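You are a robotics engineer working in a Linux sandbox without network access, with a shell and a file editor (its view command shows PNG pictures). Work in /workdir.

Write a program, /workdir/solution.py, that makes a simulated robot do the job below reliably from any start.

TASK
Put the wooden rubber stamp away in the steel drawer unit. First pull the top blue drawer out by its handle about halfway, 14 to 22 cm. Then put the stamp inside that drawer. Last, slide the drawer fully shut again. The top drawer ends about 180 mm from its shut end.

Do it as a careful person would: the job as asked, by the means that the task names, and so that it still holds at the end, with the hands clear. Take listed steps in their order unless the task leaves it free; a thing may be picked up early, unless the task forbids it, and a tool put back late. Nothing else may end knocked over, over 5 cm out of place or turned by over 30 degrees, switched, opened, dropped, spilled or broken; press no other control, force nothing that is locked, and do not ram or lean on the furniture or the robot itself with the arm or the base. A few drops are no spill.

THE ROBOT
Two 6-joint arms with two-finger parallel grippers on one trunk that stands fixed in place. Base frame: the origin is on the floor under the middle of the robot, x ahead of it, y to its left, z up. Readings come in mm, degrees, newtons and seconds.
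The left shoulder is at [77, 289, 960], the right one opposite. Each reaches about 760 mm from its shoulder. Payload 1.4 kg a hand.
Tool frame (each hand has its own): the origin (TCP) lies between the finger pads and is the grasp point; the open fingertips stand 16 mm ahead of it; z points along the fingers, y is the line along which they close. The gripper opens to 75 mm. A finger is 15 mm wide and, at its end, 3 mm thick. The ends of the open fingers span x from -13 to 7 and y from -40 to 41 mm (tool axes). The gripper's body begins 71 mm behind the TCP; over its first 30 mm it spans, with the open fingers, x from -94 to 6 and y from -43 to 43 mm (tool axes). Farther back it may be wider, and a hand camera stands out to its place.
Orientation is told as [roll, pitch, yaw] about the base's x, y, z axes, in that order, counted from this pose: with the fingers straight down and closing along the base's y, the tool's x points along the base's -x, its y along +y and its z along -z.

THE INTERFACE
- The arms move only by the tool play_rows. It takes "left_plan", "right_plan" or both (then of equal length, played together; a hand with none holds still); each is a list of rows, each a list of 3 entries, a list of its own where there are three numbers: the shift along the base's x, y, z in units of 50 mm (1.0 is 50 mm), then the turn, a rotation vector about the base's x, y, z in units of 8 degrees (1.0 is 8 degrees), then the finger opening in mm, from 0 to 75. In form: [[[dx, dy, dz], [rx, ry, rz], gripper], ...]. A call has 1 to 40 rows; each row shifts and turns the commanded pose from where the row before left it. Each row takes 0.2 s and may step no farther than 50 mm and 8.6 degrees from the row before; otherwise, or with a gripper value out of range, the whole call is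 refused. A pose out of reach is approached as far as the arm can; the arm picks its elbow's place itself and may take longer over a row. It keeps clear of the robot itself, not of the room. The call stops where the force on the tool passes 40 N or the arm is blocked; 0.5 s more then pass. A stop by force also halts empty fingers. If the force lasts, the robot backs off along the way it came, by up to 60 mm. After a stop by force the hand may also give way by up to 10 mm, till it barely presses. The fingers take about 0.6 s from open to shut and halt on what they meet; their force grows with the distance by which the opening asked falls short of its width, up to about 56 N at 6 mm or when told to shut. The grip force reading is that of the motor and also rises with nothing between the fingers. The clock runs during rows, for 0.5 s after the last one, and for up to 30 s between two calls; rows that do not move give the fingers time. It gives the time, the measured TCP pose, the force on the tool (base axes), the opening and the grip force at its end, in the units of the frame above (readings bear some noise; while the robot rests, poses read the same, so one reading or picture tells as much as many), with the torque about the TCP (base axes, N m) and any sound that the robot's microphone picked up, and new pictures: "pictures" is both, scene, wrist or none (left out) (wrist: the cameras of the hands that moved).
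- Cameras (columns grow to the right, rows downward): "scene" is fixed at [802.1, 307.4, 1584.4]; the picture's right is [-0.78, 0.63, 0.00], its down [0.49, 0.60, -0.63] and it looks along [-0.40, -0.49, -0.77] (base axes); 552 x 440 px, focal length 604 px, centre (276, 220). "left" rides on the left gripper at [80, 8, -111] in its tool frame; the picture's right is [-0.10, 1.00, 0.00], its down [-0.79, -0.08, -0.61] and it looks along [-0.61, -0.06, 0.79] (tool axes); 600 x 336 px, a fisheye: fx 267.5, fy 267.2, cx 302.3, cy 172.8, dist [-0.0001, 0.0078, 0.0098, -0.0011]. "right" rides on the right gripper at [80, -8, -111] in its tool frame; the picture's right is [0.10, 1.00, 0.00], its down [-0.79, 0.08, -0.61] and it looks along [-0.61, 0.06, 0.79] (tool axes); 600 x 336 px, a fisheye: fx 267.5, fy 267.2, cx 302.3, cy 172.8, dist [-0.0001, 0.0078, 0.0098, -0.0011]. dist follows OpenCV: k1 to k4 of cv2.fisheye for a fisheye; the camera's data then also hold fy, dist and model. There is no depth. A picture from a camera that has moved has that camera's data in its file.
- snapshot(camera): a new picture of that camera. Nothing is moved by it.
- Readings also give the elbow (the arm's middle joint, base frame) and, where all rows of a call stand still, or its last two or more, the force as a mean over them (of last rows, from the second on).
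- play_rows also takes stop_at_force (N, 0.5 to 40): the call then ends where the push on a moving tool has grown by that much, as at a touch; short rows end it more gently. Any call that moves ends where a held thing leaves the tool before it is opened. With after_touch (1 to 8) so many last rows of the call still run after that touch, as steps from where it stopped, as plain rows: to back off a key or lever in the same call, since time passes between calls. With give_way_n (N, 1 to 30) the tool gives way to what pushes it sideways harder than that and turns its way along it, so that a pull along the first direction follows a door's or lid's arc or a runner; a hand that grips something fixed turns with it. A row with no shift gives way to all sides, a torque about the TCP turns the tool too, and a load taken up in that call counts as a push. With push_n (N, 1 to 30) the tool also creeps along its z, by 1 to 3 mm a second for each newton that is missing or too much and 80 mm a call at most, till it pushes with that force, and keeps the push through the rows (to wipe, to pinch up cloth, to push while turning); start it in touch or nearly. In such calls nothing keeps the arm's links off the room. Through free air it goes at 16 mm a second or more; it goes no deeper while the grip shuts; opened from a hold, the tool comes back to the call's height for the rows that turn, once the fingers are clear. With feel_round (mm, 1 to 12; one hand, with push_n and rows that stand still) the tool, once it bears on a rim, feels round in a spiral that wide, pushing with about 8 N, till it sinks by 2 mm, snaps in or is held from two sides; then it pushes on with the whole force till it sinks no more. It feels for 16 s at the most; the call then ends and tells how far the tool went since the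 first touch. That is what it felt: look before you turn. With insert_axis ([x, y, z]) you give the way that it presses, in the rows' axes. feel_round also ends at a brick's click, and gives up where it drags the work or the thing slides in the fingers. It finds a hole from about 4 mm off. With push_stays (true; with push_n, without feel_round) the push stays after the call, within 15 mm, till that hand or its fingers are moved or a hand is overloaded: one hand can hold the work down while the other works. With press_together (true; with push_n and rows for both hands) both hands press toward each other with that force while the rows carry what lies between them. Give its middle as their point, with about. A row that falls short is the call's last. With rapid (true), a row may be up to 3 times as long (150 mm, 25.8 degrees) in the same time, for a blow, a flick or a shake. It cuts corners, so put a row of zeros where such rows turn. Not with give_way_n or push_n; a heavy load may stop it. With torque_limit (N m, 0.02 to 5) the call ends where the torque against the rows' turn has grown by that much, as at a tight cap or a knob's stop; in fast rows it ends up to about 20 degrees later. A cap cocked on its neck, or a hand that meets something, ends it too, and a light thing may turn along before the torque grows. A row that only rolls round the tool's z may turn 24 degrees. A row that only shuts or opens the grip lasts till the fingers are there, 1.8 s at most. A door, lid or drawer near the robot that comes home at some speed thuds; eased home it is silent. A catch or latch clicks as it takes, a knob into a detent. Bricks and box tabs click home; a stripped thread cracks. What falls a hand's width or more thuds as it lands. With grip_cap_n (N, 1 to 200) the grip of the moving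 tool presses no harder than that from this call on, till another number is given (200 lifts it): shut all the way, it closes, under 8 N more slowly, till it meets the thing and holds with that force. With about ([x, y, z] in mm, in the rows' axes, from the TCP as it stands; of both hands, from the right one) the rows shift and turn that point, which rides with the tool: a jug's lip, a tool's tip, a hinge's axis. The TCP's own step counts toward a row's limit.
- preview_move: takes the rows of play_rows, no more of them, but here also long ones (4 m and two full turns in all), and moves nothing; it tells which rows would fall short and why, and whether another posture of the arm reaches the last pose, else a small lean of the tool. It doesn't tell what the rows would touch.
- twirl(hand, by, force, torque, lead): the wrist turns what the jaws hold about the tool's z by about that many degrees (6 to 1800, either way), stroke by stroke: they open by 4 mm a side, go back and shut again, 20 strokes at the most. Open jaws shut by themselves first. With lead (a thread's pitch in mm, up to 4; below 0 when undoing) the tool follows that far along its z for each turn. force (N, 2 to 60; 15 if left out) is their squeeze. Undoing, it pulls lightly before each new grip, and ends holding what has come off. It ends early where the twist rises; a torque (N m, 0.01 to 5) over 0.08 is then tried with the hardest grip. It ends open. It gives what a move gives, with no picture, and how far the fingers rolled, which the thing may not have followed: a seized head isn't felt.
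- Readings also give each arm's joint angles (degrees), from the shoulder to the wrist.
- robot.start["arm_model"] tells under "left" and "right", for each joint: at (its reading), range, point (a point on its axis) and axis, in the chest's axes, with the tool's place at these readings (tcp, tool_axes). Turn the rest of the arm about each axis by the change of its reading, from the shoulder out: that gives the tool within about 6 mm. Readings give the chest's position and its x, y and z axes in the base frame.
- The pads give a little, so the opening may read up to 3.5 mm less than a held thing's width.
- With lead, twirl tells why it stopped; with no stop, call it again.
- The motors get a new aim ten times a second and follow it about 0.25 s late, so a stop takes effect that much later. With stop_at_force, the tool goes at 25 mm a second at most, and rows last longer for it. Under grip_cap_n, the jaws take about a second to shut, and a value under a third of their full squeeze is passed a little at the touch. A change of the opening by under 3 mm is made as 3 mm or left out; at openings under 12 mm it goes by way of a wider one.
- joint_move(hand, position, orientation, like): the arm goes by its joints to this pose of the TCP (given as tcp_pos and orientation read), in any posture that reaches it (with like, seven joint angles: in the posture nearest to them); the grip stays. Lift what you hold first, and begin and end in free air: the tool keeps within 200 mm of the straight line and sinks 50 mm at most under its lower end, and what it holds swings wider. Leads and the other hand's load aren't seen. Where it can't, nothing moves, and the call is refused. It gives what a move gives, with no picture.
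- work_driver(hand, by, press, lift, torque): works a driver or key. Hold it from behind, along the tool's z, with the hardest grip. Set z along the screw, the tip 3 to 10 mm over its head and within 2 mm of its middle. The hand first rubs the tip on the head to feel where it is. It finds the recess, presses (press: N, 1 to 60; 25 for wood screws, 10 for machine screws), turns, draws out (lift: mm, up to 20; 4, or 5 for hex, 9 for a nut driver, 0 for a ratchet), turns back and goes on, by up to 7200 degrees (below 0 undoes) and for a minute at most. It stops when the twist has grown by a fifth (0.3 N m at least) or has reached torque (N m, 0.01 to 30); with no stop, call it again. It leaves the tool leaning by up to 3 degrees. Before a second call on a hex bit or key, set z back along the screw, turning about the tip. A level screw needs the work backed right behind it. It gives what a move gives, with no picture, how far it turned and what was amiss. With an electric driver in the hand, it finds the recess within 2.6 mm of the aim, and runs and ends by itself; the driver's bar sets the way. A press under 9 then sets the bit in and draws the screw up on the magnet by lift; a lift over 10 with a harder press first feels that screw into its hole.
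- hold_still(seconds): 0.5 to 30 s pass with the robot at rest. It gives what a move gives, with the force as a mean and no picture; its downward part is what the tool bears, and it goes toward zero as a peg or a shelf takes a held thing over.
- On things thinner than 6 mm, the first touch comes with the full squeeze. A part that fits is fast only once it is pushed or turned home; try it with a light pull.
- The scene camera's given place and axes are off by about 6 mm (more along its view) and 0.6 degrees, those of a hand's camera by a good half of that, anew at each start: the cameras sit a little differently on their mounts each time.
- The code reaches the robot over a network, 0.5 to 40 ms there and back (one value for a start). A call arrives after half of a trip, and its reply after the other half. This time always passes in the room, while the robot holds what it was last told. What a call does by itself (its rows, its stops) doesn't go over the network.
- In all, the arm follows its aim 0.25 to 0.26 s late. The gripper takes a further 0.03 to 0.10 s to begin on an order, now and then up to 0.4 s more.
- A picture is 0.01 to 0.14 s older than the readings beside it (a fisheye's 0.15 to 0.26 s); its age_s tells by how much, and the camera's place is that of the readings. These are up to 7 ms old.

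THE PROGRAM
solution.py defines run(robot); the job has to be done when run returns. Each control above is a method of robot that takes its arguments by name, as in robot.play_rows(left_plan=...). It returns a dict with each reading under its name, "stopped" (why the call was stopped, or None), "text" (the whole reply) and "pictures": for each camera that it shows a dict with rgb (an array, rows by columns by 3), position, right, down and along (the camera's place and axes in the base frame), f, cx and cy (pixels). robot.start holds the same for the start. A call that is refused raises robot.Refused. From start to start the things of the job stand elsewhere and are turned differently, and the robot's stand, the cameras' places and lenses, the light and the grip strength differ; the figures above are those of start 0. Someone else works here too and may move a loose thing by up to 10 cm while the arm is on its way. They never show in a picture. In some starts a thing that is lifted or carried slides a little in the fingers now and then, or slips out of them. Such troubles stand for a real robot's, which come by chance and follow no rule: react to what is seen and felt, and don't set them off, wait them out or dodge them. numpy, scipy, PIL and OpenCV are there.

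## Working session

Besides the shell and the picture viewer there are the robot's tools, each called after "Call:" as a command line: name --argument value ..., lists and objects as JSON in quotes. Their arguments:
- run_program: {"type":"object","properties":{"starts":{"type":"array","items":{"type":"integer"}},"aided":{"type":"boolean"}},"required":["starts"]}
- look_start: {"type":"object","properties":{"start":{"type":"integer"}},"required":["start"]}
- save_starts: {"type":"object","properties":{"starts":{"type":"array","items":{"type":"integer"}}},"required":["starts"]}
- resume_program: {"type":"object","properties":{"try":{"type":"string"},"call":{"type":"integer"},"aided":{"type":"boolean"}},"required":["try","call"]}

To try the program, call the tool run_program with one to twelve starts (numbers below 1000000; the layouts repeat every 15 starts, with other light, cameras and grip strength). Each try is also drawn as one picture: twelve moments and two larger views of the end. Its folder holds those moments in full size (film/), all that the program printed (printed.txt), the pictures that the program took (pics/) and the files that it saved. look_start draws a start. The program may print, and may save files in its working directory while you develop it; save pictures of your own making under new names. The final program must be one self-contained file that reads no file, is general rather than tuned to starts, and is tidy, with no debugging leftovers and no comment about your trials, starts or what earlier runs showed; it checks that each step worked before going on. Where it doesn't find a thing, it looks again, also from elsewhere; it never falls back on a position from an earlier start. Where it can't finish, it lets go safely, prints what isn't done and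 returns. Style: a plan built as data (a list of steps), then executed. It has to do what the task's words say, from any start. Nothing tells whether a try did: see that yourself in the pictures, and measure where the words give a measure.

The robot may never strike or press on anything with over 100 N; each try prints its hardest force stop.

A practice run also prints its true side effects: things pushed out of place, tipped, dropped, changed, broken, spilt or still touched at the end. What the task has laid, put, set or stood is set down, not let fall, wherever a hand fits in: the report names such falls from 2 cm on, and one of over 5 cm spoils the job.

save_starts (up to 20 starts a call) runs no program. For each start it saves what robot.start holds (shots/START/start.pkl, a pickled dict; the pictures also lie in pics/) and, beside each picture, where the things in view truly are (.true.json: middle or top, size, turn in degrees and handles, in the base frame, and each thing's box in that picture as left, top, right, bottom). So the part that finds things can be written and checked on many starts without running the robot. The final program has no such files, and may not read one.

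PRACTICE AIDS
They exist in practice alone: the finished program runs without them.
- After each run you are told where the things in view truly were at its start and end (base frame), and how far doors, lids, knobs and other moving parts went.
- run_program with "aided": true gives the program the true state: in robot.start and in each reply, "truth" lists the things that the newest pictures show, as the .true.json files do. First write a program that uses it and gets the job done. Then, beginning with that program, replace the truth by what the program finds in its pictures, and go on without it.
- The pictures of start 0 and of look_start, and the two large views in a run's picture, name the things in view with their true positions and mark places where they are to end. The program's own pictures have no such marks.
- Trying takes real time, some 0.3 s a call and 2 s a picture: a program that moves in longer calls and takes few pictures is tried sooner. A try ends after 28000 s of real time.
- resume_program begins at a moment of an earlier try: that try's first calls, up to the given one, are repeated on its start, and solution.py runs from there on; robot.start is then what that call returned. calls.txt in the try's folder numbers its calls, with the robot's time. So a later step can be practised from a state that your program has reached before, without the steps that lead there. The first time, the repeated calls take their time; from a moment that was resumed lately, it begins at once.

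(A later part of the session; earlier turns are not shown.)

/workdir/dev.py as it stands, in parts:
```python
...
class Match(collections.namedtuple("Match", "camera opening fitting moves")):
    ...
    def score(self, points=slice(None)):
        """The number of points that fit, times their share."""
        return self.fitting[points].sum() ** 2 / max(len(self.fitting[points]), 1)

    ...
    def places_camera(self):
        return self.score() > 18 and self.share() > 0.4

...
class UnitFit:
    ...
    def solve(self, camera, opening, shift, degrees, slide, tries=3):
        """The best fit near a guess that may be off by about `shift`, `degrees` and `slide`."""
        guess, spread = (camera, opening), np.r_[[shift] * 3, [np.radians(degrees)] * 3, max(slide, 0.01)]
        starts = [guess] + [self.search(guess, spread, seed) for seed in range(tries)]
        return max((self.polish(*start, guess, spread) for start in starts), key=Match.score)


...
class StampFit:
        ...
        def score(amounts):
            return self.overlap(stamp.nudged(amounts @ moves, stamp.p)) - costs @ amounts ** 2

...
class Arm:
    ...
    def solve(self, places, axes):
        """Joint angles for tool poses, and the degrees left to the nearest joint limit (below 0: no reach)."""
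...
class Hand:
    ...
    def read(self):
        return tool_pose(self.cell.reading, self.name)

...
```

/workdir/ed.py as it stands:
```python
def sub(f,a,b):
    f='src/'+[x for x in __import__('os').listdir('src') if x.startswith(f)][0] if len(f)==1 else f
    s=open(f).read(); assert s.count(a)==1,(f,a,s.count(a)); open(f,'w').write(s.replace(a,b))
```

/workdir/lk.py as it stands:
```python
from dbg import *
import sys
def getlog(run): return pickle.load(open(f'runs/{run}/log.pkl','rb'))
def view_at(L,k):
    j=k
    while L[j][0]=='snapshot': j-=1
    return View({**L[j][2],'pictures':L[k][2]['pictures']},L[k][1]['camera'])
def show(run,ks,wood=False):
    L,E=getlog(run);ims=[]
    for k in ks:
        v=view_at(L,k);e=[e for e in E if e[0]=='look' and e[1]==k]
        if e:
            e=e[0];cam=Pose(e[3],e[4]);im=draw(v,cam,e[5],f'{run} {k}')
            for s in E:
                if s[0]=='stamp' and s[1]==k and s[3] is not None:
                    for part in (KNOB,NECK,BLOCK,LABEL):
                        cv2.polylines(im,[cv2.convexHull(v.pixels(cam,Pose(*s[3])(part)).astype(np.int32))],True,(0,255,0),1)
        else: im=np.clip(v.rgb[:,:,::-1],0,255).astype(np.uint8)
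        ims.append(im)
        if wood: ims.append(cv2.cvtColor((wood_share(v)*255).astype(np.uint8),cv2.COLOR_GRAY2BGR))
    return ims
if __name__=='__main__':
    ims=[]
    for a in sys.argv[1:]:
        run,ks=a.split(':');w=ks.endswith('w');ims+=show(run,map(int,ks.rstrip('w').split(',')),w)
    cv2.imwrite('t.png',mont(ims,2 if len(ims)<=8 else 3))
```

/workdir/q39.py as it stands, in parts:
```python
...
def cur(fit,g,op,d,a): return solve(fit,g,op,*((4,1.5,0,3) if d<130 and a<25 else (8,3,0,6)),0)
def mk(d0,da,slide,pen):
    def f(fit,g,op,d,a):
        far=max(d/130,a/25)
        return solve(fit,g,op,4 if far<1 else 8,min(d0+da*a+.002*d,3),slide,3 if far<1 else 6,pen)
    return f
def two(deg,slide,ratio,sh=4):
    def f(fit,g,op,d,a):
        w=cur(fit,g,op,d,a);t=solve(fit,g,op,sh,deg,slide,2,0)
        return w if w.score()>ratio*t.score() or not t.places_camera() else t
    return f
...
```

```bash
cd /workdir && cat src/e_stamp.py src/f_clutter.py src/g_arm.py; cat z_dev.py
```

```text
# ---------------------------------------------------------------- finding the stamp

def ring(radius, z, count=16):
    angles = np.arange(count) * 2 * np.pi / count
    return np.stack([radius * np.cos(angles), radius * np.sin(angles), np.full(count, float(z))], -1)


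def brick(half_x, ys, zs):
    return np.array(list(itertools.product((-half_x, half_x), ys, zs)), float)


# The stamp's parts, each as the corners of a convex body. The origin is the middle of the knob,
# z points up the grip and x along the block. All but the label and the rubber die are of wood.
KNOB = np.vstack([ring(KNOB_RADIUS * np.cos(up), KNOB_RADIUS * np.sin(up), 20)
                  for up in np.radians(range(-30, 91, 15))] + [ring(6.5, -25)])
NECK = np.vstack([ring(8.5, -44), ring(6.5, -25)])
BLOCK = brick(31, (-13.5, 13.5), (-57, -44))
LABEL = brick(26.5, (13.5,), (-57, -47))
DIE = brick(29, (-12, 12), (-62, -57))
STAMP_POINTS = np.vstack([KNOB, NECK, BLOCK, DIE])
SOLE = np.array([[(x, y, -57.0) for x in range(-30, 31, 5)] for y in range(-18, 19, 6)])     # lines along the block
STAMP_MIDDLE = np.array([0.0, 0.0, -28.0])
RESTS = [("standing", np.eye(3))] + [(kind, turn_deg(axis, side * degrees)) for side in (1, -1)
                                     for kind, axis, degrees in (("on its side", EX, 87), ("on its end", EY, 72))]


def wood_share(view):
    """Per pixel, from 0 to 1: how much it has the colour of the stamp's wood."""
    warm, yellow = -view.green_red, -view.blue_green
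    wooden = (warm > 0.35 * yellow) & (warm < 1.45 * yellow) & (warm < 0.5) & (yellow < 0.72)
    return (np.clip((warm + yellow - 0.13) / 0.34, 0, 1) * wooden).astype(np.float32)


def centroid(image):
    moments = cv2.moments(image)
    return np.array([moments["m10"], moments["m01"]]) / (moments["m00"] + 1e-6)


class StampFit:
    """Matches the stamp's outline with one patch of wood colour in a view."""

    def __init__(self, view, camera, wood, patch, seen):
        self.view, self.camera = view, camera
        rows, columns = np.nonzero(patch)
        self.middle = np.array([columns.mean(), rows.mean()])
        margin = int(1.2 * np.sqrt(len(rows))) + 6
        self.corner = np.maximum([columns.min() - margin, rows.min() - margin], 0)
        window = np.s_[self.corner[1]:rows.max() + margin, self.corner[0]:columns.max() + margin]
        self.zoom = int(np.clip(90 / np.sqrt(len(rows)), 1, 4))
        self.wood, self.seen = (cv2.resize(layer[window].astype(np.float32), None, fx=self.zoom, fy=self.zoom)
                                for layer in (wood * cv2.dilate(patch, np.ones((5, 5), np.uint8)), seen))
        self.wood *= self.seen
        self.area = self.wood.sum()

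    def outline(self, stamp):
        """Where wood would show with the stamp at this pose; the parts are painted from far to near."""
        _, side, height = stamp.inverse()(self.camera.p)
        grip, block = [(KNOB, 1), (NECK, 1)], [(BLOCK, 1)] + ([(LABEL, 0)] if side > LABEL[0, 1] else [])
        parts = grip + block + [(DIE, 0)] if height < BLOCK[0, 2] else block + grip
        drawn = np.zeros(self.wood.shape, np.uint8)
        for corners, wooden in parts:
            pixels = (self.view.pixels(self.camera, stamp(corners)) - self.corner + 0.5) * self.zoom - 0.5
            cv2.fillConvexPoly(drawn, cv2.convexHull(np.round(pixels * 8).astype(np.int32)), wooden, cv2.LINE_8, 3)
        return drawn > 0

    def overlap(self, stamp):
        drawn = self.outline(stamp)
        common = self.wood[drawn].sum()
        return common / (self.seen[drawn].sum() + self.area - common + 1e-6)

    def share_seen(self, stamp):
        pixels = self.view.pixels(self.camera, stamp(STAMP_POINTS))
        return float(sample(self.seen, (pixels - self.corner) * self.zoom).mean())

    def resting(self, support_z, rest, yaw):
        """The stamp at rest on a level surface, with the middle of its outline on that of the patch."""
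        axes = turn(yaw * EZ) @ rest
        middle = axes @ STAMP_MIDDLE
        height = support_z - (STAMP_POINTS @ axes.T)[:, 2].min() + middle[2]

        def under(pixel):
            ray = self.camera.R @ self.view.rays(pixel)
            return Pose(self.camera.p + ray * (height - self.camera.p[2]) / min(ray[2], -1e-3) - middle, axes)

        drawn = self.outline(under(self.middle)) * self.seen
        return under(self.middle + (centroid(self.wood) - centroid(drawn)) / self.zoom if drawn.any() else self.middle)

    def refine(self, stamp, moves, costs=None):
        """Pattern search along `moves` (rows of shift and turn); `costs` hold it near where it began."""
        costs = np.zeros(len(moves)) if costs is None else np.asarray(costs)

        def score(amounts):
            return self.overlap(stamp.nudged(amounts @ moves, stamp.p)) - costs @ amounts ** 2

        amounts = np.zeros(len(moves))
        best = score(amounts)
        for size in (2, 1, 0.5, 0.25, 0.12):
            for _ in range(8):
                before = best
                for step in size * np.vstack([np.eye(len(moves)), -np.eye(len(moves))]):
                    tried = score(amounts + step)
                    if tried > best:
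                        best, amounts = tried, amounts + step
                if best <= before:
                    break
        return stamp.nudged(amounts @ moves, stamp.p), best

    def at_rest(self, support_z):
        """The best pose at rest on a surface: (overlap, kind of rest, pose)."""
        sight = self.camera.R @ self.view.rays(self.middle)
        moves = np.array([[3, 0, 0, 0, 0, 0], [0, 3, 0, 0, 0, 0], [0, 0, 0, 0, 0, 0.15], [*(3 * sight), 0, 0, 0]])
        found = []
        for kind, rest in RESTS:
            guesses = [self.resting(support_z, rest, yaw) for yaw in np.radians(range(0, 360, 20))]
            overlaps = np.array([self.overlap(guess) for guess in guesses])
            peaks = overlaps * (overlaps >= np.maximum(np.roll(overlaps, 1), np.roll(overlaps, -1)))
            for index in np.argsort(peaks + overlaps)[-3 if kind == "standing" else -2:]:
                stamp, overlap = self.refine(guesses[index], moves, (0, 0, 0, 0.004))
                found.append((overlap, kind, stamp))
        return max(found, key=lambda fit: fit[0])


def wood_patches(view, camera):
    """A StampFit for each of the larger patches of wood colour in a view."""
    wood = wood_share(view)
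    mask = cv2.morphologyEx(((wood > 0.5) & (view.usable > 0)).astype(np.uint8), cv2.MORPH_OPEN, np.ones((2, 2)))
    robot = (view.light < np.log(75)) & (np.abs(view.blue_red) < 0.2) & (view.mount is None)
    seen = (view.usable > 0) & ~(cv2.morphologyEx(robot.astype(np.uint8), cv2.MORPH_OPEN, np.ones((7, 7))) > 0)
    _, labels, stats, _ = cv2.connectedComponentsWithStats(cv2.dilate(mask, np.ones((5, 5), np.uint8)))
    patches = [mask * (labels == label) for label in 1 + np.argsort(-stats[1:, cv2.CC_STAT_AREA])[:8]]
    return [StampFit(view, camera, wood, patch, seen) for patch in patches if patch.sum() >= 60]


StampSighting = collections.namedtuple("StampSighting", "pose rest in_drawer overlap share_seen")


def find_stamp(view, camera, opening):
    """The stamp at rest on the unit's top or in its drawer, or None."""
    over_top = box((SLAB_BACK, SLAB_FRONT + 15), (-SLAB_HALF - 15, SLAB_HALF + 15), (0, 2000))
    over_well = box((WELL_BACK + opening, WELL_FRONT + opening), (-WELL_HALF, WELL_HALF), (0, 2000))
    supports = [(False, TOP_Z, over_top)] + ([(True, FLOOR_Z, over_well)] if opening > 60 else [])
    found = []
    for fit in wood_patches(view, camera):
        for in_drawer, support_z, region in supports:
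            guess = fit.resting(support_z, np.eye(3), 0.0)
            if box_distance(guess.p, *region) > 40 or fit.overlap(guess) < 0.15:
                continue
            overlap, rest, stamp = fit.at_rest(support_z)
            middle = stamp(STAMP_MIDDLE)
            hidden = any(ray_box(camera.p, middle - camera.p, *part)[0] < 1 for part in unit_boxes(opening)[1:3])
            if overlap > 0.55 and not hidden and box_distance(middle, *region) < 0:
                found.append(StampSighting(stamp, rest, in_drawer, overlap, fit.share_seen(stamp)))
    return max(found, key=lambda sighting: sighting.overlap * min(1, sighting.share_seen + 0.3), default=None)


def follow_stamp(view, camera, guess):
    """The stamp's pose near where it is expected, whether it rests or is held, and the overlap with the picture."""
    wood, near = wood_share(view), np.zeros(view.usable.shape, np.uint8)
    cv2.fillConvexPoly(near, cv2.convexHull(view.pixels(camera, guess(STAMP_POINTS)).astype(np.int32)), 1)
    patch = (wood > 0.5) * view.usable * cv2.dilate(near, np.ones((51, 51), np.uint8))
    if patch.sum() < 200:
        return guess, 0.0
    across = unit(np.cross(guess.p - camera.p, camera.R[:, 1]))
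    shifts = np.array([across, unit(np.cross(across, guess.p - camera.p)), unit(guess.p - camera.p)])
    moves = np.block([[3 * shifts, np.zeros((3, 3))], [np.zeros((3, 3)), 0.1 * guess.R.T]])
    return StampFit(view, camera, wood, patch, view.usable).refine(guess, moves, (0, 0, 0.004, 0.003, 0.003, 0.001))


# ---------------------------------------------------------------- other things on the unit and in the drawer

def plane_grid(us, vs):
    return np.stack(np.meshgrid(us, vs, [0.0], indexing="ij"), -1)[:, :, 0]


class Clutter:
    """Gathers where the red tray and the spray bottle stand on the unit's top."""

    def __init__(self):
        self.grid = plane_grid(np.arange(SLAB_BACK, SLAB_FRONT, 6), np.arange(-SLAB_HALF, SLAB_HALF, 6))
        self.tray = np.zeros(self.grid.shape[:2], bool)
        self.bottle_votes = np.zeros(self.grid.shape[:2], np.float32)

    def add(self, view, camera):
        if camera.p[2] < TOP_Z + 140:
            return
        warm, yellow = -view.green_red, -view.blue_green
        red = (warm > 0.45) & (yellow < 0.35 * warm)
        orange = (warm > 0.35) & (yellow > 0.55) & (yellow > 0.6 * warm)
        white = (np.abs(view.blue_red) < 0.3) & (np.abs(view.blue_green) < 0.12) & (view.light > np.log(90))
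        cold = view.green_red > 0.13

        def share(mask, heights):
            pixels = view.pixels(camera, self.grid[:, :, None] + np.outer(TOP_Z + np.array(heights), EZ))
            return sample((mask & (view.usable > 0)).astype(np.float32), pixels).mean(-1)

        columns = (share(red, (6, 25, 45, 64)) > 0.9).astype(np.uint8)
        self.tray &= share(white, (0, 6, 25)) < 0.9
        self.tray |= cv2.morphologyEx(columns, cv2.MORPH_OPEN, np.ones((4, 4))) > 0
        body = (130, 150, 170, 190)
        collar = share(cv2.dilate(orange.astype(np.uint8), np.ones((3, 3))) > 0, (212, 218, 224))
        votes = collar * share(white, body) - share(cold | red, body + (218, 255))
        self.bottle_votes += cv2.GaussianBlur(votes.astype(np.float32), (0, 0), 1.0)

    def boxes(self, cautious=False):
        """Boxes round the things; `cautious` allows for a bottle not yet seen, level with the tray."""
        found = []
        if self.tray.any():
            cells = self.grid[self.tray]
            found.append((cells.min(0) + (-12, -12, TOP_Z), cells.max(0) + (12, 12, TOP_Z + 72)))
        if self.bottle_votes.max() > 0.4:
            middle = self.grid.reshape(-1, 3)[self.bottle_votes.argmax()]
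            found.append((middle + (-65, -50, TOP_Z), middle + (65, 50, TOP_Z + 275)))
        elif cautious and found:
            found.append(box((SLAB_BACK, found[0][1][0] - 40), (-SLAB_HALF, SLAB_HALF), (TOP_Z, TOP_Z + 275)))
        return found


class DrawerFloor:
    """Gathers which parts of the drawer's floor are bare, in the frame of the shut drawer."""

    CELL = 2.0

    def __init__(self):
        self.us = np.arange(WELL_FRONT - 230, WELL_FRONT, self.CELL)
        self.vs = np.arange(-WELL_HALF, WELL_HALF, self.CELL)
        self.marks = np.zeros((len(self.us), len(self.vs)), np.float32)
        self.seen = np.zeros(self.marks.shape, bool)

    def add(self, view, camera, opening):
        points = plane_grid(self.us + opening, self.vs) + FLOOR_Z * EZ
        pixels = view.pixels(camera, points)
        seen = view.shows(pixels)
        for part in unit_boxes(opening)[1:3] + well_walls(opening):
            seen &= ray_box(camera.p, points - camera.p, *part)[0] > 1
        seen = cv2.erode(seen.astype(np.uint8), np.ones((9, 9)), borderValue=0) > 0
        light = sample(view.light, pixels)
        detail = np.abs(cv2.GaussianBlur(light, (0, 0), 0.8) - cv2.GaussianBlur(light, (0, 0), 2.0))
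        marks = np.clip(detail / 0.02 - 0.75, 0, 1) * (sample(wood_share(view), pixels) < 0.2)
        self.marks = np.where(seen & ~self.seen, marks, self.marks)
        self.seen |= seen

    def unsteadiness(self, soles):
        """For soles (..., lines, points, 3): 0 on bare floor, 0.5 across other things, 1 with one long side on them."""
        marks = np.where(self.seen, self.marks, 0.06).astype(np.float32)
        cells = (soles[..., 1::-1] - (self.vs[0], self.us[0])) / self.CELL
        near, under = (sample(cv2.GaussianBlur(marks, (0, 0), blur / self.CELL), cells).max(-1) for blur in (8, 3))
        return np.minimum(3 * near.max(-1), 0.5) + np.ptp(np.clip(under - 0.1, 0, 0.5), axis=-1)


# ---------------------------------------------------------------- the arms

class Arm:
    """Closed-form kinematics. Angles: heading, shoulder, elbow, wrist pitch, wrist yaw, roll."""

    def __init__(self, start, hand):
        model = start["arm_model"][hand]
        chest = Pose(start["chest position"], np.array(start["chest axes"]).T)
        base, shoulder, _, elbow, wrist, on_yaw, on_roll = chest(model["point"])
        tool = chest @ Pose(model["tcp"], np.array(model["tool_axes"]).T)
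        yaw_axis = chest.R @ model["axis"][5]
        centre = on_roll + tool.R[:, 2] * ((on_yaw - on_roll) @ tool.R[:, 2])
        centre = on_yaw + yaw_axis * ((centre - on_yaw) @ yaw_axis)
        self.base = np.array([base[0], base[1], shoulder[2]])
        self.lead = np.linalg.norm((shoulder - base)[:2])
        self.upper, self.fore, self.neck = (np.linalg.norm(link) for link in
                                            (elbow - shoulder, wrist - elbow, centre - wrist))
        self.crank = np.radians(model["at"][3]) - np.arccos(unit(elbow - shoulder) @ unit(wrist - elbow))
        self.centre = tool.inverse()(centre)
        limits = np.radians(model["range"])[[0, 1, 3, 4, 5, 6]]
        limits[0] = np.radians((-140, 140))
        limits[2, 0] = self.crank
        limits[4] -= limits[4].mean()
        self.limits = limits

    def solve(self, places, axes):
        """Joint angles for tool poses, and the degrees left to the nearest joint limit (below 0: no reach)."""
        centre = places + axes @ self.centre - self.base
        heading = np.arctan2(centre[..., 1], centre[..., 0])
        ahead, aside = self._plane(heading)
        x, z = axes[..., 0], axes[..., 2]
        pitch = np.arctan2((z * ahead).sum(-1), z[..., 2]) % (2 * np.pi)
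        out = (centre * ahead).sum(-1) - self.lead - self.neck * np.sin(pitch)
        up = centre[..., 2] - self.neck * np.cos(pitch)
        cosine = (out ** 2 + up ** 2 - self.upper ** 2 - self.fore ** 2) / (2 * self.upper * self.fore)
        bend = np.arccos(np.clip(cosine, -1, 1))
        shoulder = np.arctan2(out, up) - np.arctan2(self.fore * np.sin(bend), self.upper + self.fore * np.cos(bend))
        elbow = bend + self.crank
        crest = self._along(ahead, pitch - np.pi / 2)
        angles = np.stack([heading, shoulder, elbow, pitch - shoulder - elbow,
                           np.arcsin(np.clip((z * aside).sum(-1), -1, 1)),
                           np.arctan2(-(x * np.cross(z, crest)).sum(-1), -(x * crest).sum(-1))], -1)
        return angles, np.where(cosine < 1, self.slack(angles), -90 * cosine)

    def slack(self, angles):
        room = np.degrees(np.minimum(angles - self.limits[:, 0], self.limits[:, 1] - angles))
        return (room * (1, 1, 0.5, 1, 1, 1)).min(-1)

    @staticmethod
    def _plane(heading):
        ahead = np.stack([np.cos(heading), np.sin(heading), 0 * heading], -1)
        return ahead, np.cross(EZ, ahead)

    @staticmethod
    def _along(ahead, angle):
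        return np.sin(angle)[..., None] * ahead + np.cos(angle)[..., None] * EZ

    def forward(self, angles):
        """The tool's places and axes, and the arm's links as spheres (centres, radii)."""
        heading, shoulder, elbow, wrist, yaw, roll = np.moveaxis(angles, -1, 0)
        ahead, aside = self._plane(heading)
        at_shoulder = self.base + self.lead * ahead
        at_elbow = at_shoulder + self.upper * self._along(ahead, shoulder)
        at_wrist = at_elbow + self.fore * self._along(ahead, shoulder + elbow - self.crank)
        pitch = shoulder + elbow + wrist
        neck, crest = self._along(ahead, pitch), self._along(ahead, pitch - np.pi / 2)
        centre = at_wrist + self.neck * neck
        z = np.cos(yaw)[..., None] * neck + np.sin(yaw)[..., None] * aside
        x = -np.cos(roll)[..., None] * crest - np.sin(roll)[..., None] * np.cross(z, crest)
        axes = np.stack([x, np.cross(z, x), z], -1)
        forearm = at_elbow + 60 * self._along(ahead, shoulder + elbow - np.pi / 2)
        links = [(at_shoulder + share * (at_elbow - at_shoulder), 28) for share in (0.45, 0.7)]
        links += [(forearm + share * (at_wrist - forearm), 28) for share in (0.2, 0.4, 0.6, 0.8)]
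        links += [(at_elbow, 42), (forearm, 40), (at_wrist, 38)]
        links += [(at_wrist + side * aside + out * ahead, 14) for side in (-24, 24) for out in (-20, 20)]
        links += [(centre + crest * out, 31) for out in (45, 66)]
        links += [(centre + 84 * crest + down * neck + side * aside, 14)
                  for down, side in ((0, -20), (17, -11), (17, 11), (0, 20))]
        links += [(centre + z * down, 30) for down in (-22, 0, 25, 50, 68)]
        return (centre - axes @ self.centre, axes,
                np.stack([link[0] for link in links], -2), np.array([link[1] for link in links], float))


def gripper_spheres(width, held=None):
    """The gripper, its camera and a held stamp as spheres in the tool frame (centres, radii)."""
    parts = [(90, 0, -116, 19), (60, 0, -116, 7), (30, 0, -116, 7)]
    for side in (1, -1):
        parts += [(x, side * (width / 2 + 18), -62, 8) for x in (3, -28, -56, -84)]
        parts += [(-30, side * (width / 2 + 8), -35, 7), (-3, side * (width / 2 + 2), 0, 7)]
        parts += [(x, side * 36, z, 7) for x in (0, -44, -87) for z in (-78, -94)]
    if held is not None:
        parts += [(*held((x, 0, -48)), 15) for x in (-19, 0, 19)]
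    parts = np.array(parts, float)
    return parts[:, :3], parts[:, 3]


def row(start, end, width):
    """The row of play_rows that leads from one pose to another."""
    return [((end.p - start.p) / 50).tolist(), (np.degrees(turn_between(start.R, end.R)) / 8).tolist(), width]


def eased(rows):
    """Shares of a way, one for each row, that begin and end gently; `rows` is its length at full speed."""
    ramp = [speed for speed in (0.35, 0.7) if rows > 2 * speed + 0.5]
    speeds = np.array(ramp + [1.0] * max(int(np.ceil(rows - 2 * sum(ramp))), 0 if ramp else 1) + ramp[::-1])
    return np.cumsum(speeds) / speeds.sum()




# ======================= development instrumentation (not part of the final program)
import pickle as _pk, time as _tm, traceback as _tb, builtins as _bi
np.set_printoptions(precision=1, suppress=True, linewidth=170)
_LOG, _EV, _F = [], [], open("trace.txt", "w") if False else None
def _say(*a):
    global _F
    if _F is None: _F = open("trace.txt", "w")
    _bi.print(*a, file=_F, flush=True)
def print(*a):
    _bi.print(*a); _say("PRINT", *a)
class _Spy:
    def __init__(s, robot):
        s._r, s.start, s.Refused = robot, robot.start, robot.Refused
        _LOG.append(("start", {}, robot.start))
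    def __getattr__(s, name):
        f = getattr(s._r, name)
        def call(**k):
            r = f(**k); _LOG.append((name, k, r)); return r
        return call
def _true(name):
    for _, _, r in _LOG[::-1][:2]:
        for t in r.get("truth", []):
            if t["name"] == name and "centre" in t: return t
def _trueunit():
    d = [t for t in _LOG[0][2].get("truth", []) if t["name"] == "top drawer" and "axis" in t]
    if not d: return None
    d = d[0]; a = np.round(np.arctan2(d["axis"][1], d["axis"][0]) / (np.pi / 4)) * np.pi / 4
    return floor_pose(d["handles"][0][0], d["handles"][0][1], a)
def _wrap(owner, name, after):
    f = getattr(owner, name) if not isinstance(owner, dict) else owner[name]
    def g(*a, **k):
        t = _tm.process_time(); r = f(*a, **k); after(r, _tm.process_time() - t, *a, **k); return r
    if isinstance(owner, dict): owner[name] = g
    else: setattr(owner, name, g)
def _play(r, dt, h, poses, *a, **k):
    rd = h.read(); R = h.cell.reading
    U = h.cell.unit.R if h.cell.unit else np.eye(3)
    d = _true("top drawer")
    extra = [l for l in R["text"].split("\n") if l and not l.startswith(("left_", "right_", "chest", "clock")) and "joints allow" not in l]
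    _say(len(_LOG) - 1, h.name[0], "t%.1f" % R["clock"], "at", h.pose().p if h.cell.unit else rd.p, "lag", (rd.p - h.command.p) @ U, "%.1fd" % rd.apart(h.command)[1],
         "F", np.array(R[h.name + "_force"]) @ U, "w", R[h.name + "_width"], "op", d and d.get("now"), r or "", extra or "")
_wrap(Hand, "play", _play)
def _solve(r, dt, fit, camera, opening, *a, **k):
    global _last; _last = r
_wrap(UnitFit, "solve", _solve)
def _look(r, dt, c, h, *a, **k):
    d = _true("top drawer")
    _EV.append(("look", len(_LOG) - 1, h.name, r[1].p, r[1].R, c.opening, r[2]))
    _say("  LOOK", len(_LOG) - 1, r[2], "n%.0f s%.2f m%.2f" % (_last.score(), _last.share(), _last.share(_last.moves)), "op %.1f" % c.opening, "true", d and d.get("now"), "shift", h.shift @ c.unit.R,
         "twist", np.degrees(Rotation.from_matrix(h.twist).as_rotvec()) @ c.unit.R, "%.1fs" % dt)
_wrap(Cell, "look", _look)
def _truestamp():
    t, U = _true("rubber stamp"), _trueunit()
    return t and U and U.inverse()(t["centre"])
def _mid(p):
    c = p(STAMP_POINTS); return (c.min(0) + c.max(0)) / 2
def _fs(r, dt, view, *a):
    _EV.append(("stamp", len(_LOG) - 1, view.name, r and (r.pose.p, r.pose.R)))
    _say("  STAMP", view.name, r and (_mid(r.pose), r.rest, r.in_drawer, round(float(r.overlap), 2), round(r.share_seen, 2)), "true", _truestamp(), "%.1fs" % dt)
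_wrap(globals(), "find_stamp", _fs)
def _fo(r, dt, view, camera, guess):
    tool = camera @ view.mount.inverse(); held = tool.inverse() @ r[0]
    _EV.append(("stamp", len(_LOG) - 1, view.name, (r[0].p, r[0].R)))
    _say("  FOLLOW", _mid(r[0]), "ov %.2f" % r[1], "in tool", held.p, "tilt %.1f" % np.degrees(np.arccos(min(r[0].R[2, 2], 1))), "true", _truestamp(), "%.1fs" % dt)
_wrap(globals(), "follow_stamp", _fo)
def _short(r):
    if isinstance(r, Hand): return r.name
    if isinstance(r, Pose): return (r.p, "z", r.R[:, 2].round(2).tolist(), "x", r.R[:, 0].round(2).tolist())
    if isinstance(r, np.ndarray) and r.shape == (3, 3): return ("z", r[:, 2].round(2).tolist(), "x", r[:, 0].round(2).tolist())
    if isinstance(r, tuple): return [_short(x) for x in r]
    if isinstance(r, list): return len(r)
    return round(float(r), 2) if isinstance(r, (float, np.floating, np.integer)) else r
for _n in [n for n in list(globals()) if n.startswith("plan_")]:
    _wrap(globals(), _n, lambda r, dt, *a, _n=_n, **k: None if _n == "plan_set_down" and len(a) > 4 else _say("  " + _n, _short(r), "%.1fs" % dt))
_wrap(Hand, "route", lambda r, dt, *a, **k: _say("  route %.1fs" % dt))
def _fu(r, dt, *a):
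    U = _trueunit()
    _say("  UNIT", r and (r[0].p, [(v.name, round(w, 2)) for v, _, w in r[1]]), "err", r and U and np.array(r[0].apart(U)), "%.1fs" % dt)
_wrap(globals(), "find_unit", _fu)
_run = run
def run(robot):
    try:
        _run(_Spy(robot))
    except Exception:
        print(_tb.format_exc()[-900:])
    _pk.dump((_LOG, _EV), open("log.pkl", "wb"))
```

```bash
cd /workdir && python - <<'E'
s=open('q39.py').read()
s=s.replace("V={'f'","""def two2(tight,ratio):
    def f(fit,g,op,d,a):
        w=cur(fit,g,op,d,a);t=tight(fit,g,op,d,a)
        return w if w.score()>ratio*t.score() or not t.places_camera() else t
    return f
V={'i':two2(mk(.25,.015,3,.02),1.3),'j':two2(mk(.25,.015,3,.02),1.5),'k':two(.3,3,1.4),'f'""")
open('q39.py','w').write(s)
E
(OMP_NUM_THREADS=1 python q39.py g,i,j,k 025 024 > o1.txt 2>&1 &) ; OMP_NUM_THREADS=1 timeout 560 python q39.py g,i,j,k 022 016 > o2.txt 2>&1; sleep 5; cat o1.txt o2.txt
```

```text
025_start410016   6 g [ 0.5  0.5  0.7 -1.3 -3.8 51.2] i [ 0.6  0.4  0.3 -0.7 -2.9 52.1] j [ 0.6  0.4  0.3 -0.7 -2.9 52.1] k [ 0.3  0.4  1.6 -1.1 -3.3 52.5] 
025_start520011   6 g [ 0.4  0.2  0.3  0.1 -1.7 56.3] i [ 0.4  0.2  0.3  0.1 -1.8 56.4] j [ 0.4  0.2  0.3  0.1 -1.8 56.4] k [ 0.2  0.1  0.1  0.  -1.8 56.1] 
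025_start530016   6 g [ 0.6  0.4  0.4 -0.3 -0.1 68.4] i [ 0.8  0.2  0.3 -0.2 -0.2 69.5] j [ 0.8  0.2  0.3 -0.2 -0.2 69.5] k [ 0.2  0.3  0.1 -0.  -0.  63.4] 
025_start540006   6 g [ 0.4  0.2  0.3 -0.2 -4.2 62.6] i [ 2.4  0.7  6.1  4.3 -4.4 79.2] j [ 2.4  0.7  6.1  4.3 -4.4 79.2] k [ 0.3  0.   0.1  0.1 -3.8 62. ] 
025_start550011   6 g [ 1.7  0.7  0.5  0.5 -2.9 72. ] i [ 1.7  0.7  0.4  0.6 -3.  71.7] j [ 1.7  0.7  0.4  0.6 -3.  71.7] k [ 0.2  0.2  0.2 -0.2 -2.8 62.7] 
025_start560016   6 g [ 5.   3.3  0.1  1.9  6.8 57.2] i [ 0.7  0.1  0.1 -0.1  3.4 49.1] j [ 0.7  0.1  0.1 -0.1  3.4 49.1] k [ 0.3  0.2  0.1 -0.   3.7 47.5] 
024_start300000   0 g [ 3.   0.9  0.3 -0.5 -4.  85.2] i [ 2.7  0.7  0.3 -0.4 -4.2 84.6] j [ 2.7  0.7  0.3 -0.4 -4.2 84.6] k [ 3.   0.6  0.3 -0.3 -4.1 80.2] 
024_start410016   6 g [ 0.4  0.2  0.3 -0.2 -1.2 66. ] i [ 0.5  0.2  0.3 -0.1 -1.3 65.5] j [ 0.5  0.2  0.3 -0.1 -1.3 65.5] k [ 0.2  0.1  0.1 -0.  -1.2 65.5] 
024_start420006   6 g [ 0.3  0.2  0.4 -0.2  0.1 61.4] i [ 2.7  0.1  2.4 -4.4 -4.8 63. ] j [ 2.7  0.1  0.4 -2.6 -4.7 56.6] k [ 0.2  0.2  0.1  0.   0.6 60.7] 
024_start430018  13 g [ 0.4  1.5  0.1 -1.6  1.2 48.9] i [ 0.6  0.5  1.1  0.4 -0.8 47.1] j [ 0.6  0.5  0.4 -0.2 -0.8 44.4] k [ 0.2  0.2  0.1  0.1 -0.7 43.9] 
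024_start440011   1 g [ 0.3  0.3  0.8  0.9  6.3 65.6] i [ 0.3  0.3  0.2  0.3  4.2 64.3] j [ 0.3  0.3  0.2  0.3  4.2 64.3] k [ 0.2  0.1  0.4  0.6  6.3 64.3] 
024_start450002   2 g [  2.9   0.6   0.2  -2.  412.9  30.7] i [  2.6   0.3   0.2  -2.  412.7  32.3] j [  2.6   0.3   0.2  -2.  412.7  32.3] k [  2.9   1.2   0.4  -2.  412.9  32.7] 
024_start460009   4 g [ 0.4  0.3  0.3 -0.3  8.3 51.2] i [ 0.8  0.2  0.2 -0.5  8.1 52.5] j [ 0.8  0.2  0.2 -0.5  8.1 52.5] k [ 0.2  0.1  0.1 -0.1  8.3 47.7] 
024_start470005  10 g [ 0.5  0.5  0.3 -0.7 -3.1 95.1] i [ 0.5  0.4  0.3 -0.6 -3.2 94.8] j [ 0.5  0.4  0.3 -0.6 -3.2 94.8] k [ 0.3  0.2  0.3 -0.4 -3.1 91.8] 
024_start480007   7 g [ 0.5  0.4  0.2 -0.6 -4.6 91.7] i [ 0.5  0.4  0.2 -0.7 -4.7 92.6] j [ 0.5  0.4  0.2 -0.7 -4.7 92.6] k [ 0.3  0.4  0.2 -0.6 -4.7 96.4] 
024_start490002  12 g [ 0.3  0.2  2.8 -0.1 -4.8 56.2] i [ 1.1  0.2  2.  -0.4 -5.  60.7] j [ 1.1  0.2  2.  -0.4 -5.  60.7] k [ 0.1  0.1  3.  -0.3 -4.9 55.7] 
024_start500018   8 g [ 2.3  0.2  0.3  1.4 -1.3 42.7] i [ 2.6  0.2  0.3  1.5 -1.1 42.1] j [ 2.6  0.2  0.3  1.5 -1.1 42.1] k [ 2.3  0.1  0.2  1.4 -1.3 41.3] 
024_start510014  14 g [ 8.7  0.8  0.8 -3.4 -6.2 52.8] i [ 8.7  0.8  0.4 -3.7 -6.2 51.9] j [ 8.7  0.8  0.4 -3.7 -6.2 51.9] k [ 8.7  0.2  1.1 -3.  -5.9 47.9] 
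g rms [ 2.7  1.   0.8  1.2 97.4 64. ] max [  8.7   3.3   2.8   3.4 412.9  95.1] mad z 2.57
i rms [ 2.5  0.4  1.7  1.8 97.3 64.9] max [  8.7   0.8   6.1   4.4 412.7  94.8] mad z 2.11
j rms [ 2.5  0.4  1.5  1.6 97.3 64.5] max [  8.7   0.8   6.1   4.3 412.7  94.8] mad z 2.11
k rms [ 2.3  0.4  0.9  1.  97.4 61.7] max [  8.7   1.2   3.    3.  412.9  96.4] mad z 2.18
022_start300005   5 g [ 0.4  0.3  3.6 -3.4 -6.4 68.7] i [ 0.7  0.2  3.9 -3.5 -6.5 69.8] j [ 0.7  0.2  0.1  0.3 -3.2 60.6] k [ 0.2  0.1  3.5 -3.4 -6.4 67.7] 
022_start300009   9 g [ 3.1  0.6  0.5 -0.4 -3.3 94.1] i [ 3.1  0.5  0.3 -0.3 -3.3 91.9] j [ 3.1  0.5  0.3 -0.3 -3.3 91.9] k [ 3.1  0.4  0.2 -0.2 -3.5 92.9] 
022_start300021   6 g [ 2.2  0.4  0.4  1.5 -1.3 61.4] i [ 2.   0.4  0.2  1.5 -1.3 62.1] j [ 2.   0.4  0.2  1.5 -1.3 62.1] k [ 2.2  0.3  0.2  1.7 -1.9 62.8] 
022_start300028  13 g [ 2.   0.9  0.3  1.  -3.4 74.1] i [ 1.7  0.8  0.1  0.8 -3.4 74.5] j [ 1.7  0.8  0.1  0.8 -3.4 74.5] k [ 2.   0.2  0.1  1.8 -2.9 74.3] 
022_start300031   1 g [ 4.3  0.5  0.5  3.2 -2.5 68.2] i [ 4.3  0.5  0.4  3.2 -2.7 69. ] j [ 4.3  0.5  0.4  3.2 -2.7 69. ] k [ 4.3  0.1  3.   1.  -2.  67.2] 
022_start300036   6 g [ 4.4  0.5  0.5  3.5 -0.7 68.3] i [ 0.7  0.2  0.2 -0.  -1.4 66.3] j [ 0.7  0.2  0.2 -0.  -1.4 66.3] k [ 0.3  0.2  0.1  0.  -1.3 62.6] 
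022_start300051   6 g [ 4.3  0.7  0.1  3.6 -0.9 70.2] i [ 4.3  0.6  0.1  3.6 -0.9 69.8] j [ 0.8  0.2  0.3 -0.3 -1.5 65.3] k [ 4.3  0.1  0.1  4.1 -0.5 61. ] 
022_start300066   6 g [ 2.1  0.7  0.5  1.  -1.9 69.5] i [ 2.1  0.6  0.4  1.1 -2.  69.8] j [ 2.1  0.6  0.4  1.1 -2.  69.8] k [ 0.1  0.1  0.1  0.1 -1.5 58.4] 
022_start300081   6 g [ 3.4  0.2  0.4  0.2 -0.8 53.7] i [ 3.4  0.2  0.3  0.2 -1.1 52.5] j [ 0.7  2.9  0.5  0.2 -1.  45.5] k [ 3.4  0.1  0.3  0.2 -1.3 51.3] 
022_start300096   6 g [ 0.1  0.5  0.4  0.7 -4.1 59.9] i [ 2.8  0.2  0.2  2.6 -4.2 65.7] j [ 2.8  0.2  0.2  2.6 -4.2 65.7] k [ 0.1  0.3  0.1  0.4 -4.  57.8] 
016_start300000   0 g [ 0.8  0.7  0.4  0.4 -5.2 77.4] i [ 0.8  0.5  0.6  0.3 -5.1 78.9] j [ 0.8  0.5  0.2  0.8 -4.4 72.4] k [ 0.5  0.5  0.3  0.4 -5.  75.5] 
016_start300001   1 g [ 0.5  0.1  0.5  0.7 -1.6 57.5] i [ 0.7  0.1  0.4  0.6 -1.6 58.9] j [ 0.7  0.1  0.4  0.6 -1.6 58.9] k [ 0.4  0.2  0.3  0.5 -1.6 54.2] 
016_start300002   2 g [  3.1   0.4   0.4  -2.1 414.2  30.2] i [  3.1   0.3   0.3  -2.1 414.1  30.1] j [  3.1   0.3   0.3  -2.1 414.1  30.1] k [  3.1   0.2   0.2  -2.1 413.9  29.5] 
016_start300004   4 g [ 0.4  0.4  0.1 -0.4  7.3 52.9] i [ 0.6  0.3  0.1 -0.4  7.3 54.2] j [ 0.6  0.3  0.1 -0.4  7.3 54.2] k [ 0.2  0.1  0.2 -0.1  7.4 49.3] 
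016_start300006   6 g [ 0.2  0.5  0.2  0.1  0.6 67.3] i [ 0.1  0.4  0.2  0.   0.7 68. ] j [ 0.1  0.4  0.2  0.   0.7 68. ] k [ 0.1  0.2  0.2  0.1  0.8 64.9] 
016_start300008   8 g [ 0.6  0.6  0.3  0.4 -4.2 78.9] i [ 2.2  0.4  0.6  1.1 -4.5 72.4] j [ 2.2  0.4  0.6  1.1 -4.5 72.4] k [ 0.4  0.4  0.3  0.3 -4.1 74.4] 
016_start300011  11 g [ 0.7  0.3  0.3  0.3 17.  59.6] i [ 0.9  0.3  0.3  0.6 16.9 61.9] j [ 0.9  0.3  0.3  0.6 16.9 61.9] k [ 0.3  0.2  0.2  0.2 17.  53.8] 
016_start300012  12 g [ 4.   0.3  0.6 -4.  -3.9 71.9] i [ 4.   0.3  0.4 -3.9 -3.7 69. ] j [ 4.   0.3  0.4 -3.9 -3.7 69. ] k [ 4.   0.2  1.8 -3.5 -3.7 76. ] 
016_start300013  13 g [ 0.6  0.4  0.3  0.4 -2.2 52.4] i [ 1.4  0.3  0.1  1.2 -1.9 53.7] j [ 1.4  0.3  0.1  1.2 -1.9 53.7] k [ 0.4  0.1  0.2  0.3 -2.3 49.6] 
016_start300016   1 g [ 0.3  3.6  1.  -2.8  3.2 60.2] i [ 0.4  0.2  0.2 -0.1 -1.5 55.9] j [ 0.4  0.2  0.2 -0.1 -1.5 55.9] k [ 0.2  0.2  0.1 -0.1 -1.6 54.2] 
016_start300021   6 g [ 1.6  0.4  0.1  0.6 -0.7 46.1] i [ 1.4  0.4  0.1  0.6 -0.7 46.6] j [ 1.4  0.4  0.1  0.6 -0.7 46.6] k [ 0.1  2.   0.1 -0.9 -1.4 46.2] 
016_start300036   6 g [ 0.5  0.2  0.6 -0.5 -7.1 62.2] i [ 0.6  0.2  0.5 -0.3 -7.3 62.2] j [ 0.6  0.2  0.5 -0.3 -7.3 62.2] k [ 0.3  0.1  0.1  0.1 -1.6 58.9] 
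g rms [ 2.3  0.9  0.9  1.9 88.4 65.1] max [  4.4   3.6   3.6   4.  414.2  94.1] mad z 1.87
i rms [ 2.3  0.4  0.9  1.8 88.4 64.9] max [  4.3   0.8   3.9   3.9 414.1  91.9] mad z 1.59
j rms [ 2.   0.7  0.3  1.5 88.4 63.7] max [  4.3   2.9   0.6   3.9 414.1  91.9] mad z 1.5
k rms [ 2.1  0.5  1.1  1.6 88.4 62.4] max [  4.3   2.    3.5   4.1 413.9  92.9] mad z 1.17
```

```bash
cd /workdir && cp -r src src_before_steady && python - <<'E'
from ed import sub
sub('i','''        if slide and not enough(match):
''','''        if hand.held is not None:       # over the drawer few edges show, so a new twist needs good evidence
            steady = fit.solve(guess, self.opening, 4, 0.3, 3.0, 2)
            match = steady if enough(steady) and 1.4 * steady.score() > match.score() else match
        if slide and not enough(match):
''')
E
./build.sh dev; awk 'length>120' dev.py; cat sim.py | head -80; cat q25.py q26.py q38.py
```

```text
from off import *
import sys
class Sim:
    class Refused(Exception): pass
    def __init__(s,cell,stamp):
        s.c=cell;s.start=cell.reading;s.cmd={h:tool_pose(s.start,h) for h in HANDS};s.w={h:75. for h in HANDS};s.op=0.;s.stamp=stamp;s.held=None;s.bar=None
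        s.t=0;s.calls=0;s.worst={};s.phase='';s.maxop=0;s.boxes=cell.clutter.boxes();s.log=[]
    def note(s,k,v,info):
        k=(s.phase,k)
        if k not in s.worst or v<s.worst[k][0]: s.worst[k]=(v,info)
    def play_rows(s,**k):
        h=[x for x in HANDS if x+'_plan' in k][0];H=s.c.hands[HANDS.index(h)];U=s.c.unit;s.calls+=1;s.t+=.5
        for sh,ro,w in k[h+'_plan']:
            assert np.linalg.norm(sh)<=1 and np.linalg.norm(ro)*8<=8.6,(sh,ro)
            p=s.cmd[h]=Pose(s.cmd[h].p+50*np.array(sh),turn(np.radians(8*np.array(ro)))@s.cmd[h].R);s.t+=.2
            t=U.inverse()@p;bar=t.inverse()((s.op,t.p[1],BAR_Z));near=abs(bar[2])<22 and abs(t.p[1])<90
            if w==0 and s.w[h]>0 and s.bar is None and s.held is None:
                if near and abs(bar[1])<s.w[h]/2: s.bar=h
                elif np.linalg.norm(s.stamp.pose.p-t.p)<12: s.held=(h,t.inverse()@s.stamp.pose)
            if w>0 and s.bar==h: s.bar=None
            if w>0 and s.held and s.held[0]==h:
                s.held=None;s.stamp=s.stamp._replace(in_drawer=s.stamp.pose.p[2]<700)
            s.w[h]=w
            if s.bar==h: s.w[h]=11.5;s.op=max(0,t.p[0]-4)
            elif near and w==34 and abs(bar[1])<40 and t.p[0]>s.op: s.op=max(s.op,t.p[0]-16)
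            elif near and w==0 and abs(bar[1])<40:
                s.op=max(0,min(s.op,t.p[0]-4))
                if t.p[0]<4: t=t.shifted((4-t.p[0])*EX)
            elif w==0 and 690<t.p[2]<728 and s.op-60<t.p[0]<s.op-36: s.op=t.p[0]+36
            if s.held and s.held[0]==h:
                s.w[h]=28;q=t@s.held[1];lo=q(STAMP_POINTS)[:,2].min()
                if lo<FLOOR_Z: t=t.shifted((FLOOR_Z-lo)*EZ);q=t@s.held[1]
                s.stamp=s.stamp._replace(pose=q)
            s.maxop=max(s.maxop,s.op);s.at=getattr(s,'at',dict(s.cmd));s.at[h]=p=U@t
            q,sl=H.arm.solve(p.p,p.R);s.note('joint',float(sl),h)
            P,_,ra=H.spheres(q,s.w[h]);real=U.inverse()(P)
            s.note('stand',(stand_distance(P)-ra).min(),h)
            O=s.c.partner(H);a,_,d=O.spheres(O.angles(),O.width);s.note('other',((cdist(P,a)-d).min(1)-ra).min(),h)
            n=len(ra)-(3 if H.held is not None else 0)
            for nm,bx in (('unit',unit_boxes(s.op)+well_walls(s.op)),('things',s.boxes)):
                D=np.array([box_distance(real[:n],*b)-ra[:n] for b in bx]);i=np.unravel_index(D.argmin(),D.shape);s.note(nm,D.min(),(int(i[0]),int(i[1]),t.p.round().tolist()))
        r=dict(s.start);r['stopped']=None;r['text']=''
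        for g in HANDS:
            p=s.at[g];r[g+'_tcp_pos']=p.p;r[g+'_orientation']=Rotation.from_matrix(p.R@TOOL_DOWN).as_euler('xyz',degrees=True);r[g+'_width']=s.w[g]
        s.log.append((s.phase,h,round(s.t,1),t.p.round().tolist()))
        return r
def floor_add(f,*a):
    P=plane_grid(f.us,f.vs);f.seen[:]=True
    for v in (44,-42,-129): f.marks[np.abs(np.hypot(P[...,0]+140,P[...,1]-v)-28)<8]=.65
    f.marks[(P[...,0]<-215)&(P[...,1]<40)&(P[...,1]>-150)]=.5
_pp=dev.plan_push
def pp(c,like=None):
    g=_pp(c,like)
    if like is None and SHOW: print('   push',g.hand.name,*[np.round(x,0) for x in g[1:]])
    return g
SHOW=__name__=='__main__';dev.plan_push=pp
def simulate(i,move=(0,0),rest='standing',yaw=None,verbose=False,inside=None,c=None):
    c=c or cell_for(i)[0];st=c.stamp
    R=st.pose.R if yaw is None else turn_deg(EZ,yaw)@dict(RESTS)[rest]
    p=st.pose.p+(*move,0);p[2]=TOP_Z-(STAMP_POINTS@R.T)[:,2].min()
    st=st._replace(pose=Pose(p,R),rest=rest);c.stamp=st
    for h in c.hands: h.shift=np.zeros(3);h.twist=np.eye(3)
    S=Sim(c,st);c.robot=S
    def look(hand,slide=0.,enough=None):
        if slide: c.opening=S.op
        return None,hand.pose()@c.lenses[hand.name].mount,True
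    c.look=look;c.look_for_stamp=lambda:S.stamp;dev.find_stamp=lambda *a:S.stamp;dev.follow_stamp=lambda v,cam,g:(g,.9);DrawerFloor.add=floor_add
    ok=True;t0=time.time()
    for st_,ph in zip(dev.PLAN[1:],('open','stow','shut','park')):
        S.phase=ph
        if inside is not None and ph=='stow':
            p=np.array([*inside,FLOOR_Z-(STAMP_POINTS@R.T)[:,2].min()]);S.stamp=st._replace(pose=Pose(p,R),in_drawer=True)
        attempt(c,ph,st_.act)
        if not attempt(c,ph,st_.check): ok=False;break
    bad={k:(round(float(v[0])),v[1]) for k,v in S.worst.items() if v[0]<{'joint':4,'stand':15,'other':30,'unit':11,'things':14}[k[1]]}
    print(i,np.round(move),rest,yaw,'OK' if ok else 'FAIL '+ph,'op %.0f'%S.maxop,'t %.0f'%S.t,'cpu %.0f'%(time.time()-t0),S.stamp.pose.p.round(),bad,flush=True)
    if verbose:
        for l in S.log:print(l)
    return S
if __name__=='__main__':
import glob,re,sys,numpy as np
num=r'\[\s*(-?[\d.]+)\s*,?\s+(-?[\d.]+)\s*,?\s+(-?[\d.]+)\s*\]'
for f in sorted(glob.glob(f'runs/{sys.argv[1]}*/trace.txt')):
    S=[];H=[];after=False;T=[]
    for l in open(f):
        if 'plan_set_down' in l: after=True
        m=re.search(r'STAMP \w+ \(array\('+num,l)
        if m and not after: S.append(list(map(float,m.groups())))
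        m=re.search(r'in tool '+num+r' tilt ([\d.]+)',l)
        if m: H.append(list(map(float,m.groups())))
    S=np.array(S);H=np.array(H)
    print(f.split('/')[1],'stamp spread',np.ptp(S,axis=0).round() if len(S) else None,'n',len(S),'held spread',np.ptp(H[1:,:3],axis=0).round(1) if len(H)>1 else None,'tilt',H[:,3] if len(H) else None)
from lk import *
import sys,glob,os
class FR:
    def __init__(s,st): s.start=st
for d in sorted(glob.glob(f'runs/{sys.argv[1]}*')):
    run=os.path.basename(d);L,E=getlog(run)
    c=Cell(FR(L[0][2]));c.unit=cabpose(load(int(run.split('start')[1])%15)[1])
    looks={e[1]:e for e in E if e[0]=='look' and e[6]};W={}
    def note(n,v,i):
        if n not in W or v<W[n][0]: W[n]=(round(float(v),1),*i)
    for k,(n,a,r) in enumerate(L):
        if k in looks:
            e=looks[k];c.hands[HANDS.index(e[2])].learn(view_at(L,k),Pose(e[3],e[4]))
        if n!='play_rows': continue
        h=c.hands['right_plan' in a];c.reading=r;p=h.read();q,sl=h.arm.solve(p.p,p.R)
        P,Q,ra=h.spheres(q,r[h.name+'_width'])
        for nm,X in(('read',P),('real',Q)):
            D=stand_distance(X)-ra;note(nm,D.min(),(k,int(D.argmin())))
        D=box_distance(c.unit.inverse()(Q),*unit_boxes(0)[1])-ra;note('slab links',D[:24].min(),(k,int(D[:24].argmin())));note('slab hand',D[24:].min(),(k,24+int(D[24:].argmin())))
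    print(run,W)
import glob,re,sys,numpy as np
np.set_printoptions(precision=1,suppress=True,linewidth=220)
num=r'\[\s*(-?[\d.]+)\s*,?\s+(-?[\d.]+)\s*,?\s+(-?[\d.]+)\s*\]'
for pat in sys.argv[1:]:
  for f in sorted(glob.glob(f'runs/{pat}*/trace.txt')):
    T=[];on=False;last=None;low=1e9
    for l in open(f):
        if 'plan_set_down' in l: on=True;T=[last];goal=float(re.search(num,l)[3])
        if 'plan_push' in l: break
        m=re.search(r'LOOK \d+ (\w+).*shift '+num+' twist '+num,l)
        if m:
            last=list(map(float,m.groups()[1:]))
            if on: T.append(last)
        m=re.search(r't[\d.]+ at '+num,l)
        if m and on: low=min(low,float(m[3]))
    if len(T)<4: continue
    T=np.array(T)[:4];d=np.diff(T,axis=0)
    print(f.split('/')[1].ljust(16),int(f.split('start')[1].split('/')[0])%15,'dtwist',np.linalg.norm(d[:,3:],axis=1),'total v %.1f'%(T[-1,4]-T[0,4]),'dz',d[:,2],'touch-goal %.1f'%(low-goal))
```

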